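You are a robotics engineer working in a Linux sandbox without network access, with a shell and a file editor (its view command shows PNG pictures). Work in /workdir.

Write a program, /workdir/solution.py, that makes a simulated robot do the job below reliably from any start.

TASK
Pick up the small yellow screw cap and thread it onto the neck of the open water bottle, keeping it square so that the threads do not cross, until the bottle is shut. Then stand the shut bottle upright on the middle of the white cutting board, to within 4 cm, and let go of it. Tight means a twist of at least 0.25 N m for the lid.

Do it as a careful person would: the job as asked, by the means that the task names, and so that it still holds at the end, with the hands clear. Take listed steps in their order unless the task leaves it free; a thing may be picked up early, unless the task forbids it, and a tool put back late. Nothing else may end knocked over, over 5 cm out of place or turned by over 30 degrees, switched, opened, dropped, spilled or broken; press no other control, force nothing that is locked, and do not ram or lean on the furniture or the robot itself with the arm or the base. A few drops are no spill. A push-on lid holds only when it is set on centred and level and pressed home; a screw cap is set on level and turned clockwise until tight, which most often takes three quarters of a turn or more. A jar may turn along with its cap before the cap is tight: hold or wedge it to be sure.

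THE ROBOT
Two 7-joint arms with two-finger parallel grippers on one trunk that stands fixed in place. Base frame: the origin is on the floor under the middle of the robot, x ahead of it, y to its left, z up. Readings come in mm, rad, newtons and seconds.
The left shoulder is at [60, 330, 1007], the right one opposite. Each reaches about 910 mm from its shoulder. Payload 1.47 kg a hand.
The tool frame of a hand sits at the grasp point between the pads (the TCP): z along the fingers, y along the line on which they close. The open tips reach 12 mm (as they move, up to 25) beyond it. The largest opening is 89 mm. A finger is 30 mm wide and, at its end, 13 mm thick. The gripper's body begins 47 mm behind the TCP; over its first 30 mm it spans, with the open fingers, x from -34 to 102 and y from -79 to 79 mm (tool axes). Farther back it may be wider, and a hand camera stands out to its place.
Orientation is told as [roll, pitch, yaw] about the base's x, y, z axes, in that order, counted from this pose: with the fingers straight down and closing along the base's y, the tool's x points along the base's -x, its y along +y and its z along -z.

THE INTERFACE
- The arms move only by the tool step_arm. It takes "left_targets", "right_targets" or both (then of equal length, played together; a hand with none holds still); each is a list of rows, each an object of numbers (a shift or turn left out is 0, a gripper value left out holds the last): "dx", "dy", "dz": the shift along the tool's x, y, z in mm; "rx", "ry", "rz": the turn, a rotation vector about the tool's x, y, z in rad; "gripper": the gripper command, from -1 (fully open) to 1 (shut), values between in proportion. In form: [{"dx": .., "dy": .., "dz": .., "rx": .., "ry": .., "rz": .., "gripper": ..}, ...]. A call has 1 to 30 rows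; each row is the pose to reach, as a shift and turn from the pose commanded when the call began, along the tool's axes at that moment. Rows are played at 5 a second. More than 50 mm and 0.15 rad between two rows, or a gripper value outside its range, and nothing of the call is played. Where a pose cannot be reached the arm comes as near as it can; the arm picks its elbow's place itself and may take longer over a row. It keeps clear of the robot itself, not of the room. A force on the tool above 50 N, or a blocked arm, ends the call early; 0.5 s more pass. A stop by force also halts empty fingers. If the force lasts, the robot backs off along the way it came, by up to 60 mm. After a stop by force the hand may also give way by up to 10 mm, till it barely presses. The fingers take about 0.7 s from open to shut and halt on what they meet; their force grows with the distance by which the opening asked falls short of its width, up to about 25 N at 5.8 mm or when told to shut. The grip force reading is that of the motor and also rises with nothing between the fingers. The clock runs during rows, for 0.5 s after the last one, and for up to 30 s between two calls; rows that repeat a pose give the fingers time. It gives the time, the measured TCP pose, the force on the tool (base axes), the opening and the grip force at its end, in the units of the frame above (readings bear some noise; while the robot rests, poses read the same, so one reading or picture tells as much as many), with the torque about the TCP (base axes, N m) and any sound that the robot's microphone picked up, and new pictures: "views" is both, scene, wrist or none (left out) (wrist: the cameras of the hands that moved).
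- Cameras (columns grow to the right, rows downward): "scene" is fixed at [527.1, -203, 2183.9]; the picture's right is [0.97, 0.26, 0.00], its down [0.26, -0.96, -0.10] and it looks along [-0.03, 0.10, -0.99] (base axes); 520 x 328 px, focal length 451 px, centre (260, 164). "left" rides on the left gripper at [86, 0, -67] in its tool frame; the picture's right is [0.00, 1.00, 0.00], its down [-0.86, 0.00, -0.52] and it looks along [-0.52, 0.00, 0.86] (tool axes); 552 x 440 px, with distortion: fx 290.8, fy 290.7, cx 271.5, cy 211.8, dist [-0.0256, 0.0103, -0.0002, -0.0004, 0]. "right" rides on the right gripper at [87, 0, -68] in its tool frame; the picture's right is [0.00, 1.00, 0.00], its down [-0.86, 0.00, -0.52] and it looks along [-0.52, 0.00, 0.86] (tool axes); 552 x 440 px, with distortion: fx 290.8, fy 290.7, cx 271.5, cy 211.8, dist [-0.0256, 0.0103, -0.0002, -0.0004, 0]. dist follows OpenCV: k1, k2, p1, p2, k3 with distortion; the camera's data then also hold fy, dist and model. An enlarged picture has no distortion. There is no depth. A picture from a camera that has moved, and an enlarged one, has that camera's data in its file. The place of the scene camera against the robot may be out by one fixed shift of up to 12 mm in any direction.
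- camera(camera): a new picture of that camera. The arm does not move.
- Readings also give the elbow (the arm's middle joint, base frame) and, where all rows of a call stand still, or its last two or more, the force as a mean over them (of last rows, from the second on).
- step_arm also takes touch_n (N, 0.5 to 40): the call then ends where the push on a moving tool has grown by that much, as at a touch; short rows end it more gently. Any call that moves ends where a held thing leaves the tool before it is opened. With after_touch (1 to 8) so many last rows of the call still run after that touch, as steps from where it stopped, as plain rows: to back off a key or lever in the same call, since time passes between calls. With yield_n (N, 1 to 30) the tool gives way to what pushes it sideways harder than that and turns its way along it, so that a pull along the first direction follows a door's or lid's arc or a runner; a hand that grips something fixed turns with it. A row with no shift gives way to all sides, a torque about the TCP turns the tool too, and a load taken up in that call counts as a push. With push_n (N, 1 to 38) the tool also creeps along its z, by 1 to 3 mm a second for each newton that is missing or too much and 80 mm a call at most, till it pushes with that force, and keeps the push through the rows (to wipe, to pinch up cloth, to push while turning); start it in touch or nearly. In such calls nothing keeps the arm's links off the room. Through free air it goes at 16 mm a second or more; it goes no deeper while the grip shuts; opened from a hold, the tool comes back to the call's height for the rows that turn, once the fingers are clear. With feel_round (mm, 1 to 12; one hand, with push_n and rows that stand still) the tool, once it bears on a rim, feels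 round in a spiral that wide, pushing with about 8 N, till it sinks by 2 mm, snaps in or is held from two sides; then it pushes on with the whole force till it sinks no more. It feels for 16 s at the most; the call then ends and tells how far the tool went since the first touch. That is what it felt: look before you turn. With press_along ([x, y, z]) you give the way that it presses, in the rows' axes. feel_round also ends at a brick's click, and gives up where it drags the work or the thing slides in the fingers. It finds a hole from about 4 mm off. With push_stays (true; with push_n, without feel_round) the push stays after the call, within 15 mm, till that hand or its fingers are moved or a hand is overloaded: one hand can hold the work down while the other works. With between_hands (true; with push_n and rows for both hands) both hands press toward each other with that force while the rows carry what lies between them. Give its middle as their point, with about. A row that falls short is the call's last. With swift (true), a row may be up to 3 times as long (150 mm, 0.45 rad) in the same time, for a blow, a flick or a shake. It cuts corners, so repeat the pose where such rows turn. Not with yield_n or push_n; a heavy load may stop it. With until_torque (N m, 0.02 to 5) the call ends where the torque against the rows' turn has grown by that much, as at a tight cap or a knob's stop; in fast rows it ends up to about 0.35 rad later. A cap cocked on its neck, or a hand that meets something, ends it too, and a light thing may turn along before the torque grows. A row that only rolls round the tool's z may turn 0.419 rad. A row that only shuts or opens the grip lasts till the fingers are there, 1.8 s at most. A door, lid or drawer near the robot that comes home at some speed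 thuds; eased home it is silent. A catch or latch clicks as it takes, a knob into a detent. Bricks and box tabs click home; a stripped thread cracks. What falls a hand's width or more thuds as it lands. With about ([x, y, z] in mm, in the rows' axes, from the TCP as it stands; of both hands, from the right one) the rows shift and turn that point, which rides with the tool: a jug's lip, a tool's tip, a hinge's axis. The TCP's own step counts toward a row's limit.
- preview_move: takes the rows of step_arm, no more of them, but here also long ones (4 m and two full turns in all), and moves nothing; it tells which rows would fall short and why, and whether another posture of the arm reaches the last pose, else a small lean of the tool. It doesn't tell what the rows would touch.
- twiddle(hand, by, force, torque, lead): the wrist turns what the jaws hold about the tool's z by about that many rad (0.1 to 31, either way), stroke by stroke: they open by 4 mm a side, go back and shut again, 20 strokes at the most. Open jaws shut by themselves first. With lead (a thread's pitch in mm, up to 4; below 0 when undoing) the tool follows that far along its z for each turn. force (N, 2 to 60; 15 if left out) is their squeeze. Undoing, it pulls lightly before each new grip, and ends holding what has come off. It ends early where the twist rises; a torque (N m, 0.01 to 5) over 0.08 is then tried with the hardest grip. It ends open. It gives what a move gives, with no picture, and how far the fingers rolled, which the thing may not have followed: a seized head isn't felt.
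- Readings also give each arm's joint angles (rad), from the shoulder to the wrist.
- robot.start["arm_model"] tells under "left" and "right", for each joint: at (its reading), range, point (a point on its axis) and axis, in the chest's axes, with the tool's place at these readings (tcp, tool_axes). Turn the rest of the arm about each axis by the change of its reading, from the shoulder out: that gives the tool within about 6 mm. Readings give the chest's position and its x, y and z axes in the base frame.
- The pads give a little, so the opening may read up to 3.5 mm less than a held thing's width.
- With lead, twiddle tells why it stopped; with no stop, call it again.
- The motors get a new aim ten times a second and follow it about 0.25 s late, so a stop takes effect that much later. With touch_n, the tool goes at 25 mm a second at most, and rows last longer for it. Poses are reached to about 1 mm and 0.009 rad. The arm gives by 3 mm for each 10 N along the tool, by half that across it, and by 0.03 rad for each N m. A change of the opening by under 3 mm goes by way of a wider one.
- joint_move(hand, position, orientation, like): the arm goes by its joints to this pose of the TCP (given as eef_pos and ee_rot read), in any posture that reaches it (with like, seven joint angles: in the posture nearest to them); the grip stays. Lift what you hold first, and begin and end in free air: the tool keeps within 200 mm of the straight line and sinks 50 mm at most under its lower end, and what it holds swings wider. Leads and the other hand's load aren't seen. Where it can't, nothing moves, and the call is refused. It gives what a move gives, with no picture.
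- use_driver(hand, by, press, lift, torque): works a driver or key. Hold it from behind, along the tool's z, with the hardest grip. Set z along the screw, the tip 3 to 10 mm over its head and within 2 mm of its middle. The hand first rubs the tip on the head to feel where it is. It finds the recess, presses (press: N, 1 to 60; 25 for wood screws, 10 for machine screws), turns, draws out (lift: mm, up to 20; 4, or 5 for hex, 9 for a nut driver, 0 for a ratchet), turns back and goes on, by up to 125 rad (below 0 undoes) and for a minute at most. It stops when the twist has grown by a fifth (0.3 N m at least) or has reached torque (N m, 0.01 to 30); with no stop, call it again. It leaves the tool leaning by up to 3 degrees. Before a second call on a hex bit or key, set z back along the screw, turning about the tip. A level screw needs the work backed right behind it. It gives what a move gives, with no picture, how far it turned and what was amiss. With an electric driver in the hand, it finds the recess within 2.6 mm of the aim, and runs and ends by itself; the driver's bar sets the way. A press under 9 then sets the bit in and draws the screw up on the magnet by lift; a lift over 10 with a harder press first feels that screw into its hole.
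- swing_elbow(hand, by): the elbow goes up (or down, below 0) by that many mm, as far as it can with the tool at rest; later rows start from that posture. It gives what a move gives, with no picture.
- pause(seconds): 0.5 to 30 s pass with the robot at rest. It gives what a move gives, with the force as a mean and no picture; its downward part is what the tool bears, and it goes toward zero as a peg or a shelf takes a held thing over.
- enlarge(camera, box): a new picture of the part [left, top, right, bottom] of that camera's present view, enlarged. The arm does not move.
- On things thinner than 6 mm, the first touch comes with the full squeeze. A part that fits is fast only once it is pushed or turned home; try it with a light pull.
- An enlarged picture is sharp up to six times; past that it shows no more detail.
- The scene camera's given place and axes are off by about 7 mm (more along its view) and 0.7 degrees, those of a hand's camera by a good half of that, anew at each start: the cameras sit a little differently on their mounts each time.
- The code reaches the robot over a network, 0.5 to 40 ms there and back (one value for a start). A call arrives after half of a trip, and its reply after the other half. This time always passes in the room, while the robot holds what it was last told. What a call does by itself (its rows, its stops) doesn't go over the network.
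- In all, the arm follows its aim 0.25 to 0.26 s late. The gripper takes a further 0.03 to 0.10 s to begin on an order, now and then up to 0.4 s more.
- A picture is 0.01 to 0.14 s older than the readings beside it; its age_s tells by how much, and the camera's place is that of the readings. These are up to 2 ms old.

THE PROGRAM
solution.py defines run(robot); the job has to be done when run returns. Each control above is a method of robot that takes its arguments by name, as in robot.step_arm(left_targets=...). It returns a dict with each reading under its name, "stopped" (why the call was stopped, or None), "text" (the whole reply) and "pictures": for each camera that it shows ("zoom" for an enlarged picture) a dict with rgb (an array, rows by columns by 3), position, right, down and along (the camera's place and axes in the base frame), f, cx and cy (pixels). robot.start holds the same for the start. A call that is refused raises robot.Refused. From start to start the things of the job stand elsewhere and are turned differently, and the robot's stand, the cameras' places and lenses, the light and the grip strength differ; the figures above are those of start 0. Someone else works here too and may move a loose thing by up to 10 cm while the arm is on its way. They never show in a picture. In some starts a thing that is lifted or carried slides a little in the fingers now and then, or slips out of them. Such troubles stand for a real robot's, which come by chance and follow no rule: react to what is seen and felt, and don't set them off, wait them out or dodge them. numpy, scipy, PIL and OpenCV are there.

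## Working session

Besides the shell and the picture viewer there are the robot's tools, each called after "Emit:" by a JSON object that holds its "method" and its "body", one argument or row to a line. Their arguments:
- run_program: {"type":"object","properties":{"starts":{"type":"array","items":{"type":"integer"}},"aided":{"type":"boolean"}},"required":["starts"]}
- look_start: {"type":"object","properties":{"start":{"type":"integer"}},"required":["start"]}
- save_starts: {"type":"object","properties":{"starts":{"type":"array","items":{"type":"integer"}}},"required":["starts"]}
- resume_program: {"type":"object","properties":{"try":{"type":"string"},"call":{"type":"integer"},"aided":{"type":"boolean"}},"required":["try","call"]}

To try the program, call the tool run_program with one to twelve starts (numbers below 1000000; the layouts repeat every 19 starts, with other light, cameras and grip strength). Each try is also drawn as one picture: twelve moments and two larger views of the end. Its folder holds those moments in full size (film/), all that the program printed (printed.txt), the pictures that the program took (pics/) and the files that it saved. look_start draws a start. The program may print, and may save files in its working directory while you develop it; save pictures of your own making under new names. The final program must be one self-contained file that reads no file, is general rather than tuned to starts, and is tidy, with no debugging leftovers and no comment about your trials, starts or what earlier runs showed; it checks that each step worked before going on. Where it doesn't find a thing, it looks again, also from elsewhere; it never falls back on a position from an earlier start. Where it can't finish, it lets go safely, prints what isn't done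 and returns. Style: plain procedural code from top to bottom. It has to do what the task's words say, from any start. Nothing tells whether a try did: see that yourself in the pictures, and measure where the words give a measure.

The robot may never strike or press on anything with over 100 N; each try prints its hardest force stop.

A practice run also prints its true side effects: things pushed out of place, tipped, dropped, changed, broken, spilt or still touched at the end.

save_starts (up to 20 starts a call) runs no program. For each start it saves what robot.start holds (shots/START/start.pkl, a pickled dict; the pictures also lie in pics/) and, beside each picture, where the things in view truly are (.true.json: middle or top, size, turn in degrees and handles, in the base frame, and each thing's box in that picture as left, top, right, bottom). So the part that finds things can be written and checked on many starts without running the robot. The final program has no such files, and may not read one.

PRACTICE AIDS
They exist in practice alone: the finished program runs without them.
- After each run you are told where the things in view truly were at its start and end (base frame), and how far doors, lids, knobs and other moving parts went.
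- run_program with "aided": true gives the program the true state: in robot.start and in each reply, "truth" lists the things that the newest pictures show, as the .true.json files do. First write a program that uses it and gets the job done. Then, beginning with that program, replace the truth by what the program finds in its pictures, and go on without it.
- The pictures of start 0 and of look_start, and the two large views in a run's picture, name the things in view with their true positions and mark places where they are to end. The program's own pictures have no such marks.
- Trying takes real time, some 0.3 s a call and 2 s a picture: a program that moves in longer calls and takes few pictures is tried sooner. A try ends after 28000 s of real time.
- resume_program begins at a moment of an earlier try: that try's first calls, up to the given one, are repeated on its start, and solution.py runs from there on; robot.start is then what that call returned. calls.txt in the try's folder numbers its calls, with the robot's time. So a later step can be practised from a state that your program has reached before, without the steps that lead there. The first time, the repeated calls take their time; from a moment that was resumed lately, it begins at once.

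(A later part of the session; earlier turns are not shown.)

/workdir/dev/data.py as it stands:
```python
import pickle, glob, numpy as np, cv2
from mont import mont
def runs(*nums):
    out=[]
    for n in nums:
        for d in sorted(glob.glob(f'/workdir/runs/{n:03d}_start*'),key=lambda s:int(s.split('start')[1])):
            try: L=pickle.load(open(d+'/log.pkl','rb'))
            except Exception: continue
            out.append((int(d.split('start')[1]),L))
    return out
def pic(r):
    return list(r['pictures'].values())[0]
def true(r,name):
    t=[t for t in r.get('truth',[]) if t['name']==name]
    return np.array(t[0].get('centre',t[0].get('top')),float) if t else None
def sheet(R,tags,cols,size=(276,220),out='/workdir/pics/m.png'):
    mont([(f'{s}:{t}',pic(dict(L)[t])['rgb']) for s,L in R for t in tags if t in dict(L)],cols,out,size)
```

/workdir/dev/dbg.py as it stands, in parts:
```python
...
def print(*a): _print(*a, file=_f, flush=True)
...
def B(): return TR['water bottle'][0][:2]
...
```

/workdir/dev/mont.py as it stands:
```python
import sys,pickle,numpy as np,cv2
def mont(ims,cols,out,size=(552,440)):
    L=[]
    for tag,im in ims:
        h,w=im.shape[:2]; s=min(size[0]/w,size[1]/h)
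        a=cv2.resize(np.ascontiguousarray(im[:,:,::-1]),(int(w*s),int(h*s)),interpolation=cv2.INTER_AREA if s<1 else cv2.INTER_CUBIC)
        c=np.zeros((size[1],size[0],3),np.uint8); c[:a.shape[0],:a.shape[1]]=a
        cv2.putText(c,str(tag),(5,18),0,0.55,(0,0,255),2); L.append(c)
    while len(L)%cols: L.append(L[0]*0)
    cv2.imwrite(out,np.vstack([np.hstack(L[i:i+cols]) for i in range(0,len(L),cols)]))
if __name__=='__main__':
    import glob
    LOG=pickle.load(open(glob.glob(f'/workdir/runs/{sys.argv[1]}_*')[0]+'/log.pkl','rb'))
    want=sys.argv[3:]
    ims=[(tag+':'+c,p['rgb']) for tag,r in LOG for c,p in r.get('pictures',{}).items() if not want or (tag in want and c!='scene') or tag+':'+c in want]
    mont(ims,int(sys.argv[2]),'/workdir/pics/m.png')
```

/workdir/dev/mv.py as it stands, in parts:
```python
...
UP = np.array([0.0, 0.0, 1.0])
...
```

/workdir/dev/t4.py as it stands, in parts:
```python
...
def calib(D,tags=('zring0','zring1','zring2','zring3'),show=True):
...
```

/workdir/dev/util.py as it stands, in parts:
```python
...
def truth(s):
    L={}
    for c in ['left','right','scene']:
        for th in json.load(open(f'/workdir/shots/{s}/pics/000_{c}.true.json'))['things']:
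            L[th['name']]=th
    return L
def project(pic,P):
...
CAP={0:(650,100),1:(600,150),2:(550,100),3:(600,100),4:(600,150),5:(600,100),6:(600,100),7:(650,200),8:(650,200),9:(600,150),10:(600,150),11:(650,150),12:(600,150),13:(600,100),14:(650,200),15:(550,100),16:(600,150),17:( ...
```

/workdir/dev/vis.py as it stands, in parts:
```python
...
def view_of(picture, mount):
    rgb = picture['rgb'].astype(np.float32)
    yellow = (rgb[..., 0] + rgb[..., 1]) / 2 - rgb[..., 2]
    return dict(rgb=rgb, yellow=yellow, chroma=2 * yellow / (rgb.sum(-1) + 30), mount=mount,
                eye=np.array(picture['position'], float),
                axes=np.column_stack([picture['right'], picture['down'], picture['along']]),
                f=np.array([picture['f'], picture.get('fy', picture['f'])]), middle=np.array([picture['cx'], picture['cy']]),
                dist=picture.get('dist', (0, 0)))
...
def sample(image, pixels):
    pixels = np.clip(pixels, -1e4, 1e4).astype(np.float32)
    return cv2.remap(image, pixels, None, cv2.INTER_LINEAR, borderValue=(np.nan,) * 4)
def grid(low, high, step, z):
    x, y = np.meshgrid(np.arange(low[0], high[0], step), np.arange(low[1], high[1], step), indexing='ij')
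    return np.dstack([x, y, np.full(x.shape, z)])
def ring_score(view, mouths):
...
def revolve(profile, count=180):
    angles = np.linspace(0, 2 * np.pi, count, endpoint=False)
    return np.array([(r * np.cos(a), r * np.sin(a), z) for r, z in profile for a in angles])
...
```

View /workdir/pics/m.png

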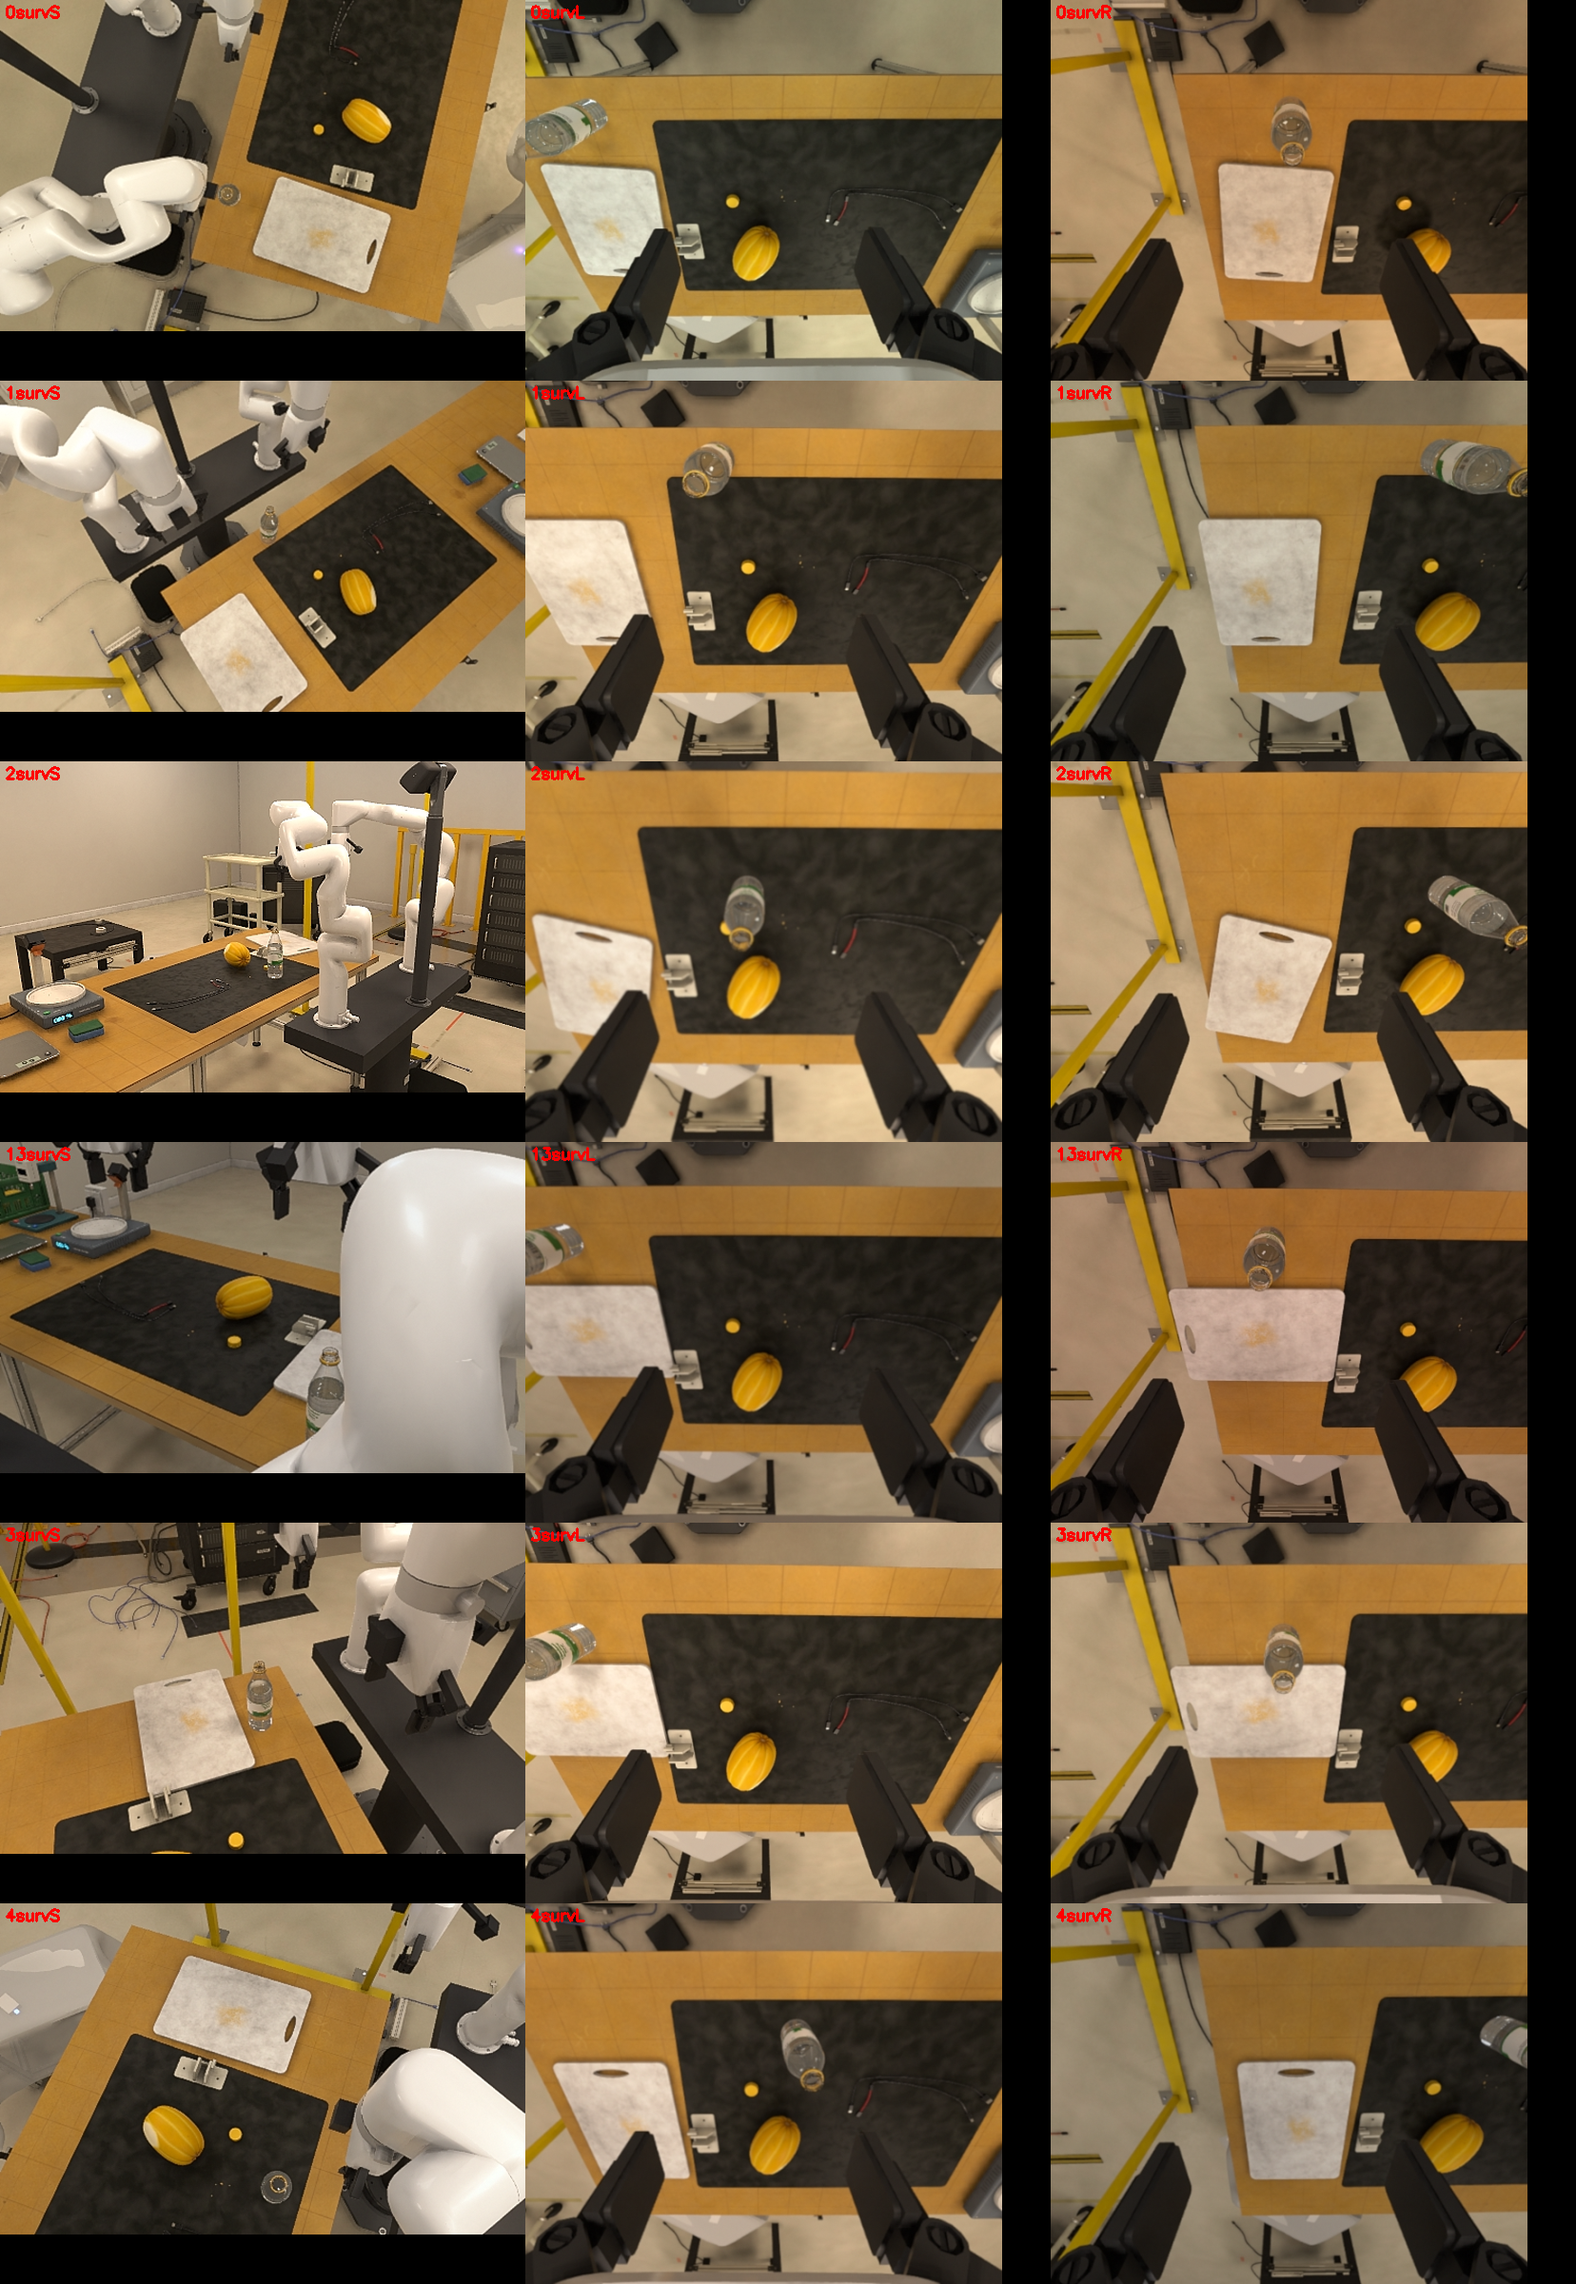

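```bash
cd /workdir/dev; cat > t9.py <<'E'
from t5 import *
import util
def tint(rgb):
    r,g,b=np.moveaxis(rgb,-1,0); return (g-0.55*r-0.44*b)/(r+40)
rows={k:[] for k in ('mat','wood','board','cap','melon')}
sizes=set()
for s,L in runs(15,16):
    D=dict(L); cx,cy=util.CAP[s%19]
    T={t['name']:t for tag,r in L[:5] for t in r.get('truth',[])}
    sizes.add(tuple(T['board']['size']))
    for t in ('survL','survR'):
        v=view_of(pic(D[t]),np.zeros(6)); rgb=cv2.GaussianBlur(v['rgb'],(0,0),1)
        for k,P in (('mat',[cx+20,cy-80,742]),('wood',[cx-250,cy-60,740]),('board',np.array(T['board']['top'])+[-70,70,0]),('cap',[cx,cy,755]),('melon',[cx+120,cy+50,840])):
            c=sample(rgb,project(v,np.array([[P]],float)))[0,0]
            if np.isfinite(c).all(): rows[k].append(np.r_[c,2*((c[0]+c[1])/2-c[2])/(c.sum()+30),tint(c)])
print(sizes)
for k,a in rows.items():
    a=np.array(a); print(k,len(a)); print(np.percentile(a,[0,10,50,90,100],axis=0))
print({tuple(util.truth(s)['board']['size']) for s in range(59) if 'board' in util.truth(s)})
for s in range(19):
    T={}
    for k in range(s,59,19): T.update(util.truth(k))
    print(s,T['water bottle']['centre'][:2],T['board']['top'][:2],T['board']['yaw'],util.CAP[s])
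E
python t9.py; python -c "
from data import *
D=dict(runs(15)[0][1]); p=pic(D['survL']); print({k:v for k,v in p.items() if k!='rgb'}); p=pic(D['zring1']); print({k:v for k,v in p.items() if k!='rgb'})
"; cat ../runs/015_start0/*.txt | tail -20 | cut -c1-400
```

```text
{(350.0, 234.0)}
mat 32
[[ 29.77  29.43  21.72   0.09  -0.01]
 [ 35.08  31.79  26.21   0.12   0.01]
 [ 44.25  39.08  30.32   0.15   0.02]
 [ 54.27  50.39  40.26   0.19   0.03]
 [116.37 100.07  72.08   0.23   0.04]]
wood 32
[[107.96  79.1   34.62   0.1   -0.03]
 [132.62  95.3   40.46   0.46   0.  ]
 [161.63 115.    51.36   0.49   0.02]
 [185.72 134.6   63.51   0.52   0.03]
 [212.01 184.18 146.02   0.54   0.06]]
board 32
[[145.84 141.25 126.73   0.05  -0.04]
 [182.3  164.63 144.57   0.07  -0.  ]
 [208.08 193.3  172.09   0.1    0.01]
 [236.77 219.14 194.55   0.13   0.03]
 [246.81 224.4  202.76   0.16   0.04]]
cap 32
[[ 86.09  76.23  19.28   0.16   0.02]
 [163.12 120.68  25.1    0.64   0.06]
 [213.9  161.19  32.26   0.7    0.11]
 [238.65 183.53  49.47   0.74   0.14]
 [253.16 200.6   81.6    0.77   0.15]]
melon 32
[[ 52.35  35.4    9.63   0.49   0.01]
 [163.53 129.79  13.74   0.67   0.1 ]
 [214.17 157.31  26.01   0.73   0.12]
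 [238.23 188.5   40.42   0.81   0.14]
 [248.97 192.11  56.58   0.87   0.17]]
{(350.0, 234.0)}
0 [432.0, -178.0] [741.0, -221.0] -5.0 (650, 100)
1 [365.0, 97.0] [674.0, -243.0] 0.0 (600, 150)
2 [468.0, 145.0] [734.0, -250.0] 165.0 (550, 100)
3 [446.0, -193.0] [630.0, -250.0] -90.0 (600, 100)
4 [466.0, 245.0] [720.0, -169.0] 180.0 (600, 150)
5 [498.0, 76.0] [689.0, -255.0] -179.0 (600, 100)
6 [542.0, 179.0] [539.0, -265.0] -175.0 (600, 100)
7 [501.0, 118.0] [701.0, -168.0] 161.0 (650, 200)
8 [576.0, 149.0] [672.0, -171.0] 166.0 (650, 200)
9 [426.0, -59.0] [630.0, -200.0] -90.0 (600, 150)
10 [501.0, 115.0] [559.0, -225.0] -170.0 (600, 150)
11 [481.0, 163.0] [506.0, -214.0] 2.0 (650, 150)
12 [509.0, 244.0] [630.0, -200.0] -90.0 (600, 150)
13 [406.0, -221.0] [630.0, -250.0] -90.0 (600, 100)
14 [479.0, 107.0] [691.0, -157.0] 2.0 (650, 200)
15 [444.0, 114.0] [612.0, -278.0] -4.0 (550, 100)
16 [440.0, 260.0] [647.0, -211.0] 163.0 (600, 150)
17 [502.0, 221.0] [705.0, -207.0] -180.0 (600, 150)
18 [479.0, 137.0] [630.0, -200.0] -90.0 (600, 150)
{'position': array([ 293. ,  170.9, 1247.7]), 'right': array([ 6.e-04,  1.e+00, -3.e-04]), 'down': array([ 8.565e-01, -3.000e-04,  5.160e-01]), 'along': array([ 5.160e-01, -6.000e-04, -8.565e-01]), 'f': 290.8, 'cx': 271.5, 'cy': 211.8, 'fy': 290.7, 'dist': array([-0.0256,  0.0103, -0.0002, -0.0004,  0.    ]), 'model': 'radial', 'age_s': 0.037}
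{'position': array([ 442.5,  -92.9, 1072.7]), 'right': array([ 0.9934, -0.1154, -0.0016]), 'down': array([-0.0979, -0.8505,  0.5167]), 'along': array([-0.061 , -0.5132, -0.8561]), 'f': 1235.7, 'cx': 286.5, 'cy': 177.9, 'age_s': 0.038}
  [zover t58.3] lid [ 432. -178.  974.] tilt 0 from [650. 100. 749.]
held [-0.2 -0.2 20.6] 0
above t 59.3 [432.8, -178.0, 985.0] [0.003, 0.0, 2.601] F [-0.2, 1.4, 0.0] T [0.0, -0.01, 0.01] w 31.1 q [ 0.8  0.6  0.3  1.2 -0.1  1.4  0.5] el [ 198.   179.5 1220. ]  []
seat t 62.1 [432.3, -178.3, 973.6] [0.005, -0.001, 2.601] F [-1.2, 0.8, 0.6] T [-0.02, 0.02, 0.05] w 31.1 q [ 0.8  0.6  0.3  1.2 -0.1  1.3  0.5] el [ 200.3  181.2 1225.8] stopped in row 11 (left hand): the force on the tool changed by as much as was asked; the commanded pose now lies on the []
  [zseat t62.1] lid [ 432. -178.  953.] tilt 0 from [ 432. -178.  974.]
{'name': 'lid', 'centre': [432.0, -178.0, 953.0], 'size': [32.0, 32.0, 13.0], 'yaw': -54.0, 'tilt': 0, 'foot_top_z': [946.0, 960.0]}
{'name': 'lid', 'centre': [432.0, -178.0, 953.0], 'size': [32.0, 32.0, 13.0], 'yaw': -54.0, 'tilt': 0, 'foot_top_z': [946.0, 960.0]}
twiddle t 91.0 [431.8, -177.8, 972.7] [-0.007, 0.003, 1.988] F [-0.1, 0.2, -0.2] T [0.0, 0.02, 0.0] w 47.1 q [ 0.7  0.6  0.3  1.2 -0.2  1.3 -0.1] el [ 200.8  185.1 1222.8] the twist at the wrist rose to the torque asked for []
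['fingers rolled: 4.433', 'strokes: 4', 'stopped: the twist at the wrist rose to the torque asked for']
{'name': 'lid', 'centre': [432.0, -178.0, 950.0], 'size': [32.0, 32.0, 13.0], 'yaw': 37.0, 'tilt': 0, 'foot_top_z': [943.0, 957.0]}
lift t 101.5 [432.3, -179.5, 857.8] [2.836, 1.567, 1.265] F [-0.3, -0.5, -4.3] T [-0.01, 0.0, 0.05] w 59.3 q [-0.1  0.5 -0.1  2.3  1.3  1.7 -2.9] el [ 247.7 -362.  1233.6]  []
across t 102.8 [431.9, -221.1, 858.1] [2.768, 1.567, 1.197] F [1.0, -0.1, -4.5] T [-0.04, 0.0, -0.03] w 59.3 q [-0.2  0.5 -0.2  2.3  1.3  1.8 -2.9] el [ 253.3 -377.9 1229.8]  []
out t 107.8 [740.0, -221.9, 857.8] [-1.95, 1.567, 2.328] F [-0.7, 0.0, -3.9] T [0.0, 0.01, -0.01] w 59.3 q [-0.1  0.9 -0.   1.5  1.8  1.4 -2.5] el [ 324.7 -370.1 1135.6]  []
  [board3S t107.8] water bottle [ 740. -221.  868.] tilt 0 from [ 432. -178.  847.]
  [board3S t107.8] lid [ 741. -221.  972.] tilt 0 from [ 432. -178.  950.]
down t 110.1 [741.0, -221.4, 846.8] [-2.293, 1.569, 1.976] F [0.1, -0.3, -2.0] T [-0.01, -0.08, -0.02] w 59.4 q [-0.1  1.  -0.   1.5  1.8  1.4 -2.5] el [ 327.2 -372.8 1132.5] stopped in row 8 (right hand): the force on the tool changed by as much as was asked; the commanded pose now lies on the []
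back t 114.0 [694.5, -321.7, 847.3] [-2.269, 1.569, 1.999] F [0.7, 0.4, -0.1] T [0.0, -0.02, 0.0] w 88.8 q [-0.3  0.9 -0.1  1.6  1.7  1.6 -2.5] el [ 312.4 -415.9 1140.5]  []
  [endR t114.0] water bottle [ 741. -221.  857.] tilt 0 from [ 740. -221.  868.]
  [endR t114.0] lid [ 741. -221.  961.] tilt 0 from [ 741. -221.  972.]
{'name': 'water bottle', 'centre': [741.0, -221.0, 857.0], 'size': [64.0, 64.0, 213.0], 'yaw': -13.0, 'tilt': 0, 'foot_top_z': [751.0, 964.0]}
```

```bash
cd /workdir/dev; cat > f1.py <<'E'
from t5 import *
import util, warnings, itertools
from scipy import ndimage
warnings.simplefilter('ignore')
def boxes(width):
    h=width/2
    side=[((-16,h,-10),(16,h+13,25)),((-16,h-5,-47),(16,h+33,-10))]
    return np.array(side+[((a[0],-b[1],a[2]),(b[0],-a[1],b[2])) for a,b in side]+[((-35,-52,-160),(35,52,-47)),((-12,-82,-85),(12,82,-45)),((-56,-25,-118),(-30,25,-80)),((35,-20,-120),(103,20,-47)),((-45,-45,-360),(45,45,-160))],float)
def wide(r,hand,key=None,rd=None):
    v=view_of(r['pictures'][key or hand],np.zeros(6)); rd=rd or r['readings']
    p=np.array(rd[hand+'_eef_pos']); R=Rot.from_euler('xyz',rd[hand+'_ee_rot']).as_matrix()@np.diag([-1.,1,-1])
    hid=np.zeros(v['yellow'].shape,np.uint8)
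    for lo,hi in boxes(rd[hand+'_gripper_width'])[:4]:
        c=np.array(list(itertools.product(*zip(lo-[5,6,0],hi+[5,6,0]))))
        cv2.fillConvexPoly(hid,cv2.convexHull(project(v,p+c@R.T).astype(np.int32)),1)
    hid[400:]=1
    rgb=cv2.GaussianBlur(v['rgb'],(0,0),1.0); rgb[hid>0]=np.nan
    red,green,blue=np.moveaxis(rgb,-1,0)
    chroma=(red+green-2*blue)/(red+green+blue+30); tint=(green-0.55*red-0.44*blue)/(red+40)
    v['tint']=tint; v['hid']=hid
    seen=0*red
    v['mat']=seen+((green<65)&(chroma<0.35)); v['wood']=seen+((chroma>0.35)&(chroma<0.62)&(tint<0.065)); v['white']=seen+((chroma<0.3)&(green>110))
    return v
if __name__=='__main__':
  ims=[]
  for s,L in runs(15,16):
    D=dict(L); t='survL' if s%3 else 'survR'
    v=wide(D[t],'left' if s%3 else 'right')
    im=np.dstack([v['wood'],v['white'],v['mat']]); im=np.nan_to_num(im*200,nan=0); im=(0.5*im+0.5*v['rgb']); im[v['hid']>0]=v['rgb'][v['hid']>0]*0.7+[70,0,70]
    ims.append((s,im.astype(np.uint8)))
  mont(ims,4,'/workdir/pics/m.png',(460,367))
E
python f1.py
```

```text
(no output)
```

View /workdir/pics/m.png

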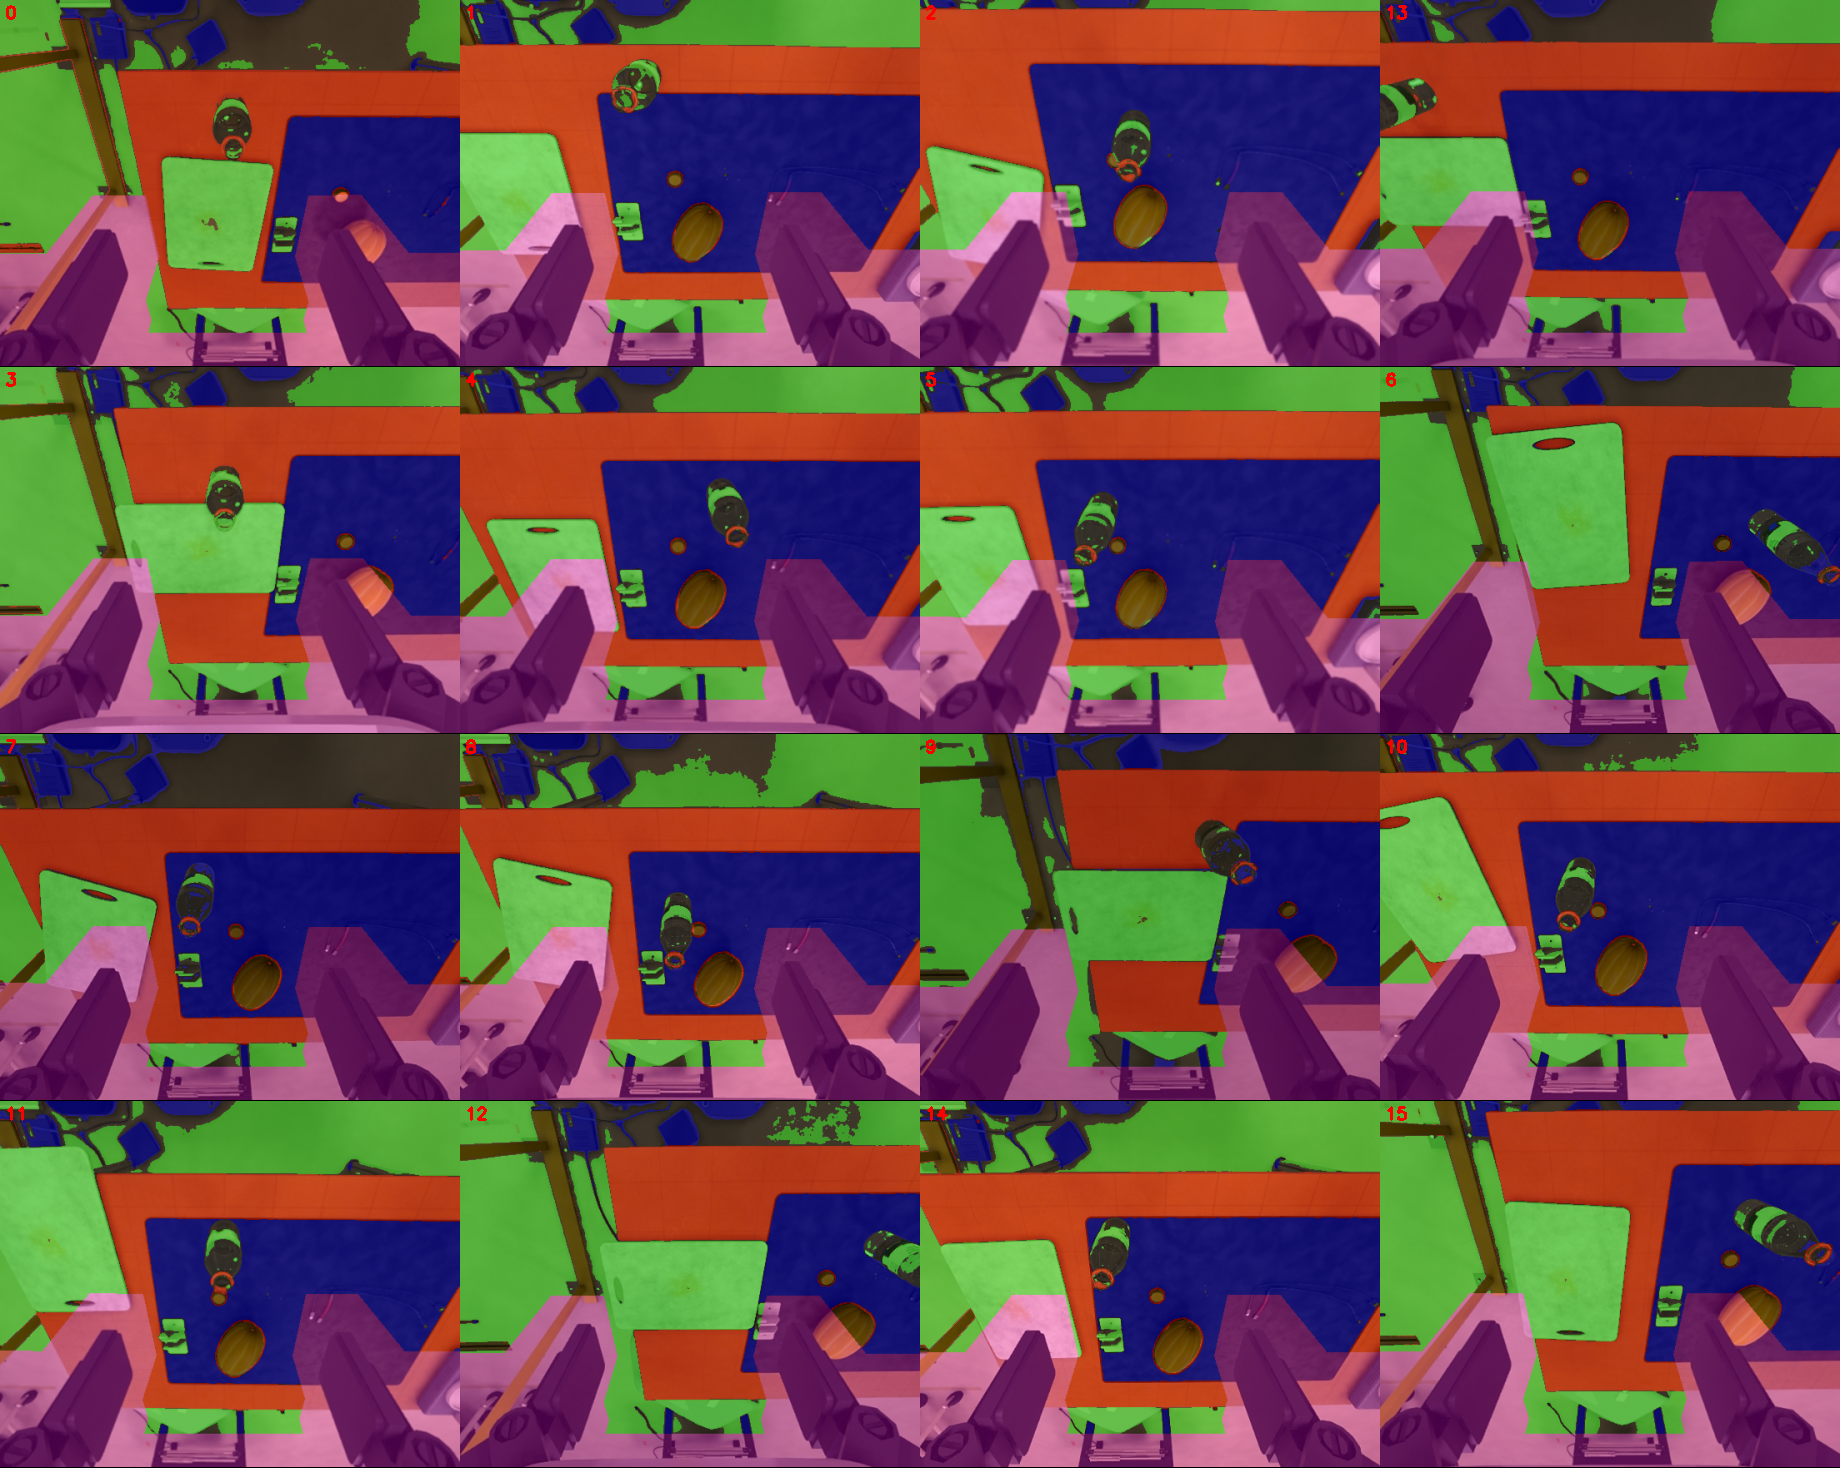

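```bash
cd /workdir/dev; sed -i 's/(16,h+13,25))/(16,h+13,25-width\/7.5))/; s/lo-\[5,6,0\],hi+\[5,6,0\]/lo-[3,3,0],hi+[3,3,0]/' f1.py; cat > f2.py <<'E'
from f1 import *
def body_score(v,mouths):
    toward=(v['eye']-mouths)*[1,1,0]; toward/=np.linalg.norm(toward,axis=-1,keepdims=True)+1e-6
    across=np.cross(toward,UP)
    glass=1-v['mat']-v['wood']
    inside=[sample(glass,project(v,mouths-d*UP+s*across)) for d in (70,100,130,160,190) for s in (-22,0,22)]
    plain=v['mat']+v['wood']+v['white']
    outside=[sample(plain,project(v,mouths-d*UP+s*across)) for d in (70,100,130,160,190) for s in (-42,42)]
    clear=[sample(glass-v['white'],project(v,mouths-d*UP+s*across)) for d in (50,70,90,190) for s in (-15,0,15)]
    return np.mean(inside,0),np.mean(outside,0),np.mean(clear,0)
def peaks(S,G,n=4,r=25):
    S=np.nan_to_num(S,nan=-9).copy(); out=[]
    for k in range(n):
        i=np.unravel_index(S.argmax(),S.shape); out.append((G[i].copy(),S[i])); S[np.linalg.norm(G-G[i],axis=-1)<r]=-9
    return out
def test(name,views,b):
    G=grid((240,-380),(720,420),2.5,954); t=time.time()
    rings=np.array([ring_score(v,G) for v in views]); B=np.array([body_score(v,G) for v in views])
    ring=np.nanmean(rings,0); ins=np.nanmin(B[:,0],0); outs=np.nanmean(B[:,1],0); clear=np.nanmean(B[:,2],0)
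    near=np.linalg.norm(G[...,:2]-b[:2],axis=-1); o=f'{name}'
    for S in (ring,ring*ins,(ring+0.05)*ins*outs*(0.3+clear)):
        S=np.nan_to_num(S,nan=-1); o+=f'  {S[near<14].max():.3f}/{S[near>35].max():.3f}'+('*' if S[near<14].max()<S[near>14].max() else ' ')
    i=np.unravel_index(np.where(near<14,S,-1).argmax(),S.shape)
    print(o,np.array([ring[i],ins[i],outs[i],clear[i],near[i]]),round(time.time()-t,1))
if __name__=='__main__':
  for s,L in runs(15,16):
    D=dict(L); test(s,[wide(D['survL'],'left'),wide(D['survR'],'right')],np.array(util.truth(s)['water bottle']['centre']))
E
python f2.py
```

```text
0  0.058/0.034   0.058/0.022   0.131/0.065  [0.06 1.   1.   0.92 2.83] 2.4
1  0.005/0.046*  0.005/0.041*  0.051/0.032  [0.   0.94 1.   0.69 5.15] 2.3
2  0.029/0.058*  0.029/0.034*  0.090/0.035  [0.03 1.   1.   0.85 5.83] 2.1
13  0.049/0.042   0.047/0.027   0.110/0.033  [0.05 0.96 1.   0.85 4.27] 2.3
3  0.104/0.045   0.104/0.045   0.163/0.031  [0.1  1.   1.   0.76 3.54] 2.2
4  0.067/0.045   0.067/0.021   0.123/0.033  [0.07 1.   1.   0.75 2.92] 2.3
5  0.076/0.046   0.076/0.032   0.108/0.031  [0.08 1.   0.9  0.66 3.54] 2.6
6  0.022/0.057*  0.013/0.057*  0.034/0.060* [0.02 0.61 1.   0.54 6.8 ] 2.5
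7  0.056/0.048   0.043/0.029   0.068/0.059  [0.05 0.8  1.   0.58 4.03] 2.2
8  0.033/0.050*  0.027/0.028*  0.059/0.062* [0.03 0.83 0.95 0.61 4.12] 2.1
9  0.070/0.082*  0.059/0.018   0.127/0.041  [0.06 1.   0.92 0.97 6.08] 2.2
10  0.054/0.049   0.054/0.049   0.107/0.056  [0.05 1.   0.9  0.87 4.3 ] 2.2
11  0.080/0.060   0.075/0.060   0.130/0.048  [0.08 0.93 1.   0.77 1.58] 2.2
12  0.082/0.045   0.082/0.045   0.139/0.061  [0.08 1.   1.   0.75 1.8 ] 2.3
14  0.062/0.047   0.062/0.039   0.126/0.044  [0.06 1.   1.   0.83 3.54] 2.1
15  0.051/0.083*  0.051/0.079*  0.121/0.038  [0.05 1.   1.   0.91 1.8 ] 2.2
```

```bash
cd /workdir/dev; python - <<'E'
s=open('f1.py').read()
s=s.replace("v['mat']=seen+((green<65)&(chroma<0.35))","level=np.median(green[(green<70)&(chroma<0.35)]); v['mat']=seen+((green<1.45*level)&(chroma<0.35))")
open('f1.py','w').write(s)
E
cat > f3.py <<'E'
from f2 import *
def body2(v,mouths):
    toward=(v['eye']-mouths)*[1,1,0]; toward/=np.linalg.norm(toward,axis=-1,keepdims=True)+1e-6
    across=np.cross(toward,UP)
    glass=1-v['mat']-v['wood']-0.5*v['white']
    prof=((50,20),(80,31),(110,32),(140,32),(170,32),(200,32))
    def band(img,offs): return np.array([sample(img,project(v,mouths-d*UP+s*(r+o)*across)) for d,r in prof for s in (-1,1) for o in offs])
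    inside=band(glass,(-8,-20)); outside=band(1-v['mat']-v['wood']-v['white'],(8,))
    return np.nansum(inside,0)/len(inside)-0.5*np.isnan(inside).mean(0)*0, np.nansum(outside,0)/len(outside), np.isfinite(inside).mean(0)
def test(name,views,b):
    G=grid((240,-380),(720,420),2.5,954); t=time.time()
    rings=np.array([ring_score(v,G) for v in views]); B=np.array([body2(v,G) for v in views])
    ring=np.nansum(rings,0)
    body=(B[:,0]-B[:,1]-0.4*B[:,2]).sum(0)
    near=np.linalg.norm(G[...,:2]-b[:2],axis=-1); o=f'{name}'
    for S in (body,body+2*ring,body+4*ring):
        S=np.nan_to_num(S,nan=-1); o+=f'  {S[near<14].max():.3f}/{S[near>50].max():.3f}'+('*' if S[near<14].max()<S[near>14].max() else ' ')+f'{near.ravel()[S.argmax()]:.0f}'
    print(o,G.reshape(-1,3)[np.where(near>50,S,-9).argmax()])
if __name__=='__main__':
  for s,L in runs(15,16):
    D=dict(L); test(s,[wide(D['survL'],'left'),wide(D['survR'],'right')],np.array(util.truth(s)['water bottle']['centre']))
E
python f3.py
```

```text
0  0.686/0.400 8  0.693/0.400 3  0.809/0.400 3 [277.5 147.5 954. ]
1  0.954/0.933 3  0.890/0.884 3  0.826/0.882*160 [282.5 -40.  954. ]
2  0.785/0.286 3  0.825/0.269 0  0.878/0.265 0 [ 625. -270.  954.]
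13  0.742/1.153*213  0.799/1.153*213  0.878/1.153*213 [282.5 -47.5 954. ]
3  0.623/0.535 5  0.750/0.522 4  0.958/0.508 4 [ 285. -175.  954.]
4  0.629/0.961*322  0.643/0.955*322  0.777/0.950*322 [282.5 -20.  954. ]
5  0.616/0.450 2  0.798/0.444 4  1.101/0.444 4 [280.  -57.5 954. ]
6  1.000/1.011*355  1.002/1.011*355  1.092/1.011 4 [277.5 -57.5 954. ]
7  0.972/0.411 7  1.197/0.372 7  1.422/0.389 7 [ 555. -155.  954.]
8  0.895/0.592 11  0.887/0.586 1  0.962/0.581 1 [280.  147.5 954. ]
9  0.957/0.979*151  1.098/0.979 6  1.334/0.979 6 [275. -60. 954.]
10  0.752/0.910*259  0.901/0.910*259  1.096/0.910 5 [277.5 -15.  954. ]
11  0.832/0.759 5  0.963/0.752 2  1.106/0.745 2 [ 285. -165.  954.]
12  0.742/1.051*360  0.907/1.010*360  1.072/0.968 2 [285.  -37.5 954. ]
14  0.815/0.567 2  0.958/0.567 4  1.206/0.567 4 [ 277.5 -217.5  954. ]
15  0.910/0.288 2  1.072/0.383 2  1.274/0.548 2 [ 602.5 -252.5  954. ]
```

```bash
cd /workdir/dev; cat > f4.py <<'E'
from f3 import *
def overlay(views,key,G): return np.nanmean([sample(v[key],project(v,G)) for v in views],0)
def table(views,G):
    wood=ndimage.binary_opening(overlay(views,'wood',G)>0.4,iterations=7)
    hull=cv2.convexHull(np.argwhere(wood)[:,::-1].astype(np.int32))
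    return cv2.fillConvexPoly(np.zeros(wood.shape,np.uint8),hull,1)>0
def rect_kernels(step):
    n=int(250/step); x,y=np.meshgrid(*[np.arange(-n,n+1)*step]*2,indexing='ij')
    for a in np.radians(np.arange(0,180,2)):
        u,w=np.abs(x*np.cos(a)+y*np.sin(a))-190,np.abs(-x*np.sin(a)+y*np.cos(a))-130
        d=np.maximum(u,w); k=((d<0)&(d>-25))*1.0-((d>0)&(d<25))*1.0
        yield a,(k/(k>0).sum()).astype(np.float32)
def board(views):
    G=grid((200,-650),(1050,300),4,751)
    W=np.nan_to_num(overlay(views,'white',G)-overlay(views,'wood',G)-overlay(views,'mat',G)).astype(np.float32)
    best=(-1,)
    for a,k in rect_kernels(4):
        S=cv2.filter2D(W,-1,k,borderType=cv2.BORDER_CONSTANT)/2
        if S.max()>best[0]: best=(S.max(),G.reshape(-1,3)[S.argmax()],np.degrees(a))
    return best
def test(name,views,b):
    G=grid((200,-500),(1000,500),2.5,954); t=time.time()
    T=ndimage.binary_erosion(table(views,G-213*UP),iterations=6)
    G=G[:220,40:]; T=T[:220,40:]
    rings=np.array([ring_score(v,G) for v in views]); B=np.array([body2(v,G) for v in views])
    ring=np.nansum(rings,0)
    body=(B[:,0]-B[:,1]-0.4*B[:,2]).sum(0)
    near=np.linalg.norm(G[...,:2]-b[:2],axis=-1); o=f'{name}'
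    for S in (body,body+2*ring,body+4*ring):
        S=np.where(T,S,-1); o+=f'  {S[near<14].max():.3f}/{S[near>50].max():.3f}'+('*' if S[near<14].max()<S[near>14].max() else ' ')+f'{near.ravel()[S.argmax()]:.0f}'
    return o
if __name__=='__main__':
  for s,L in runs(15,16):
    D=dict(L); V=[wide(D['survL'],'left'),wide(D['survR'],'right')]; o=test(s,V,np.array(util.truth(s)['water bottle']['centre']))
    t=time.time(); b=board(V); g=true(D['survR'],'board'); print(o,'board',round(float(b[0]),2),b[1]-g,round(b[2]),round(time.time()-t,1))
E
python f4.py
```

```text
0  0.686/0.307 8  0.693/0.297 3  0.809/0.389 3 board 0.83 [-1. -1.  0.] 174 0.8
1  0.954/0.304 3  0.890/0.324 3  0.826/0.376 3 board 0.59 [6. 1. 0.] 0 0.7
2  0.785/0.286 3  0.825/0.269 0  0.878/0.265 0 board 0.76 [-6. -4.  0.] 164 0.8
13  0.742/0.288 7  0.799/0.278 6  0.878/0.268 6 board 0.62 [ 2. -4. -1.] 88 0.7
3  0.623/0.312 5  0.750/0.290 4  0.958/0.269 4 board 0.61 [-6.  0. -1.] 90 0.8
4  0.629/0.262 12  0.643/0.243 3  0.777/0.237 3 board 0.93 [0. 3. 0.] 0 0.8
5  0.616/0.283 2  0.798/0.315 4  1.101/0.368 4 board 0.68 [-1. -3.  0.] 0 0.8
6  1.000/0.279 8  1.002/0.282 4  1.092/0.377 4 board 0.6 [-3. -9.  0.] 6 0.7
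7  0.972/0.422 7  1.197/0.380 7  1.422/0.389 7 board 0.72 [ 7. -6.  0.] 162 0.8
8  0.895/0.471 11  0.887/0.467 1  0.962/0.464 1 board 0.74 [-4.  5.  0.] 166 0.9
9  0.957/0.356 9  1.098/0.335 6  1.334/0.333 6 board 0.56 [ -6. -10.  -1.] 88 0.7
10  0.752/0.312 3  0.901/0.351 5  1.096/0.503 5 board 0.64 [-3. -1.  0.] 10 0.7
11  0.832/0.272 5  0.963/0.320 2  1.106/0.440 2 board 0.6 [-2.  4.  0.] 2 0.8
12  0.742/0.313 2  0.907/0.316 2  1.072/0.432 2 board 0.61 [ 2.  6. -1.] 90 0.8
14  0.815/0.473 2  0.958/0.473 4  1.206/0.473 4 board 0.68 [-3. -1.  0.] 2 0.7
15  0.910/0.288 2  1.072/0.383 2  1.274/0.548 2 board 0.63 [0. 0. 0.] 176 0.8
```

```bash
cd /workdir/dev; cat > f5.py <<'E'
from f4 import *
def cap_score(v,G):
    red,green,blue=np.moveaxis(cv2.GaussianBlur(v['rgb'],(0,0),1.0),-1,0)
    t=np.clip(v['tint'],-1,0.14)*(red>green)+0*v['tint']
    ring=lambda r,n:np.array([sample(t,project(v,G+p)) for p in revolve([(r,0)],n)])
    return ring(5,4).mean(0)-np.nanmax([np.nanmean(ring(29,12)[k::1][np.arange(12-k)<12],0) for k in (0,)],0), ring(5,4).mean(0)-np.nanpercentile(ring(29,12),75,axis=0) if 0 else ring(5,4).mean(0)-np.sort(np.nan_to_num(ring(29,12),nan=0.05),0)[-3]
def test(name,V,c):
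    G=grid((200,-500),(1000,500),3,754); T=table(V,G-13*UP); t=time.time()
    S=np.array([cap_score(v,G) for v in V]); near=np.linalg.norm(G[...,:2]-c[:2],axis=-1); o=str(name)
    for k in (0,1):
      for comb in (np.nanmean,np.nanmax):
        s=np.where(T,np.nan_to_num(comb(S[:,k],0),nan=-1),-1); o+=f'  {s[near<15].max():.3f}/{s[near>30].max():.3f}'+('*' if s[near<15].max()<s[near>30].max() else ' ')
    print(o,G.reshape(-1,3)[np.where(near>30,s,-1).argmax()],round(time.time()-t,1))
if __name__=='__main__':
  for s,L in runs(15,16):
    D=dict(L); test(s,[wide(D['survL'],'left'),wide(D['survR'],'right')],np.array(util.CAP[s]))
  for s,L in runs(17):
    for t,r in L:
        if t.endswith('_full') and true(r,'lid') is not None: test(f'{s}{t}',[wide(r,'left')],true(r,'lid'))
E
python f5.py
```

```text
0  0.069/0.053   0.098/0.072   0.061/0.034   0.093/0.082  [ 737 -377  754] 2.2
1  0.101/0.038   0.103/0.072   0.096/0.026   0.100/0.058  [ 311 -224  754] 1.9
2  0.088/0.060   0.095/0.112*  0.081/0.046   0.089/0.099* [ 695 -395  754] 1.9
13  0.074/0.056   0.092/0.090   0.071/0.025   0.086/0.051  [ 308 -230  754] 1.9
3  0.103/0.060   0.112/0.094   0.099/0.038   0.109/0.073  [ 464 -254  754] 1.8
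4  0.096/0.057   0.097/0.113*  0.091/0.061   0.093/0.126* [ 704 -344  754] 2.0
5  0.096/0.053   0.100/0.103*  0.092/0.053   0.096/0.113* [ 725 -401  754] 2.0
6  0.085/0.046   0.095/0.088   0.084/0.042   0.093/0.090  [ 728 -407  754] 2.2
7  0.081/0.033   0.088/0.065   0.076/0.025   0.084/0.054  [533 145 754] 1.9
8  0.055/0.042   0.078/0.086*  0.051/0.024   0.074/0.054  [ 356 -197  754] 2.0
9  0.078/0.059   0.086/0.118*  0.072/0.044   0.083/0.090* [ 299 -224  754] 2.1
10  0.083/0.052   0.085/0.103*  0.080/0.051   0.084/0.108* [ 704 -353  754] 1.7
11  0.080/0.051   0.090/0.100*  0.075/0.045   0.084/0.101* [ 722 -338  754] 1.9
12  0.088/0.056   0.092/0.070   0.085/0.032   0.089/0.068  [ 314 -215  754] 1.9
14  0.089/0.055   0.099/0.107*  0.083/0.052   0.093/0.122* [ 707 -299  754] 2.1
15  0.080/0.053   0.094/0.061   0.076/0.017   0.087/0.044  [491 142 754] 1.9
0side_mat_full  -1.000/0.024*  -1.000/0.024*  -1.000/0.006*  -1.000/0.006* [437 202 754] 1.0
0side_wood_full  0.082/0.021   0.082/0.021   0.078/0.006   0.078/0.006  [374 490 754] 0.9
0side_board_full  0.100/0.055   0.100/0.055   0.080/0.032   0.080/0.032  [497 328 754] 1.0
0down_mat_full  0.097/0.057   0.097/0.057   0.079/0.027   0.079/0.027  [488 139 754] 0.9
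0down_wood_full  0.068/0.022   0.068/0.022   0.066/0.005   0.066/0.005  [377 493 754] 0.9
0down_board_full  0.095/0.055   0.095/0.055   0.084/0.026   0.084/0.026  [488 139 754] 0.9
0side2_mat_full  0.090/0.057   0.090/0.057   0.078/0.031   0.078/0.031  [500 139 754] 0.9
0up_mat_full  0.089/0.056   0.089/0.056   0.078/0.039   0.078/0.039  [491 319 754] 0.9
0up_wood_full  0.071/0.021   0.071/0.021   0.067/0.007   0.067/0.007  [371 259 754] 0.9
0up_board_full  0.094/0.050   0.094/0.050   0.083/0.030   0.083/0.030  [497 142 754] 0.9
13side_mat_full  0.077/0.067   0.077/0.067   0.071/0.013   0.071/0.013  [455 397 754] 0.9
13side_wood_full  0.076/0.055   0.076/0.055   0.071/0.026   0.071/0.026  [671 157 754] 0.8
13side_board_full  0.088/0.073   0.088/0.073   0.085/0.018   0.085/0.018  [542  -2 754] 0.9
13down_wood_full  0.065/0.060   0.065/0.060   0.061/0.014   0.061/0.014  [527 301 754] 0.9
13down_board_full  0.076/0.030   0.076/0.030   0.072/0.014   0.072/0.014  [854  -8 754] 0.9
13side2_mat_full  0.078/0.069   0.078/0.069   0.074/0.015   0.074/0.015  [458 331 754] 0.9
13up_mat_full  0.103/0.064   0.103/0.064   0.098/0.015   0.098/0.015  [476 283 754] 0.9
13up_wood_full  0.101/0.056   0.101/0.056   0.097/0.019   0.097/0.019  [695 205 754] 0.9
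13up_board_full  0.118/0.068   0.118/0.068   0.116/0.013   0.116/0.013  [794 349 754] 0.9
```

```bash
cd /workdir/dev; cat > f6.py <<'E'
from f4 import *
def blob(v,guess):
    red,green,blue=np.moveaxis(cv2.GaussianBlur(v['rgb'],(0,0),2.0),-1,0)
    t=(green-0.55*red-0.44*blue)/(red+40)
    return t,green-0.55*red-0.44*blue
ims=[]
for s,L in runs(17):
    D=dict(L); mount,*_=calib(D)
    for t,r in L:
        if t.endswith('_z1') and true(r,'lid') is not None:
            v=view_of(pic(r),mount); a,b=blob(v,None)
            ims+=[(f'{s}{t}',v['rgb'].astype(np.uint8)),('',np.dstack([np.clip(a*1200+50,0,255).astype(np.uint8)]*3)),('',np.dstack([np.clip(b*5+50,0,255).astype(np.uint8)]*3))]
mont(ims,9,'/workdir/pics/m.png',(210,168))
E
python f6.py
```

```text
(no output)
```

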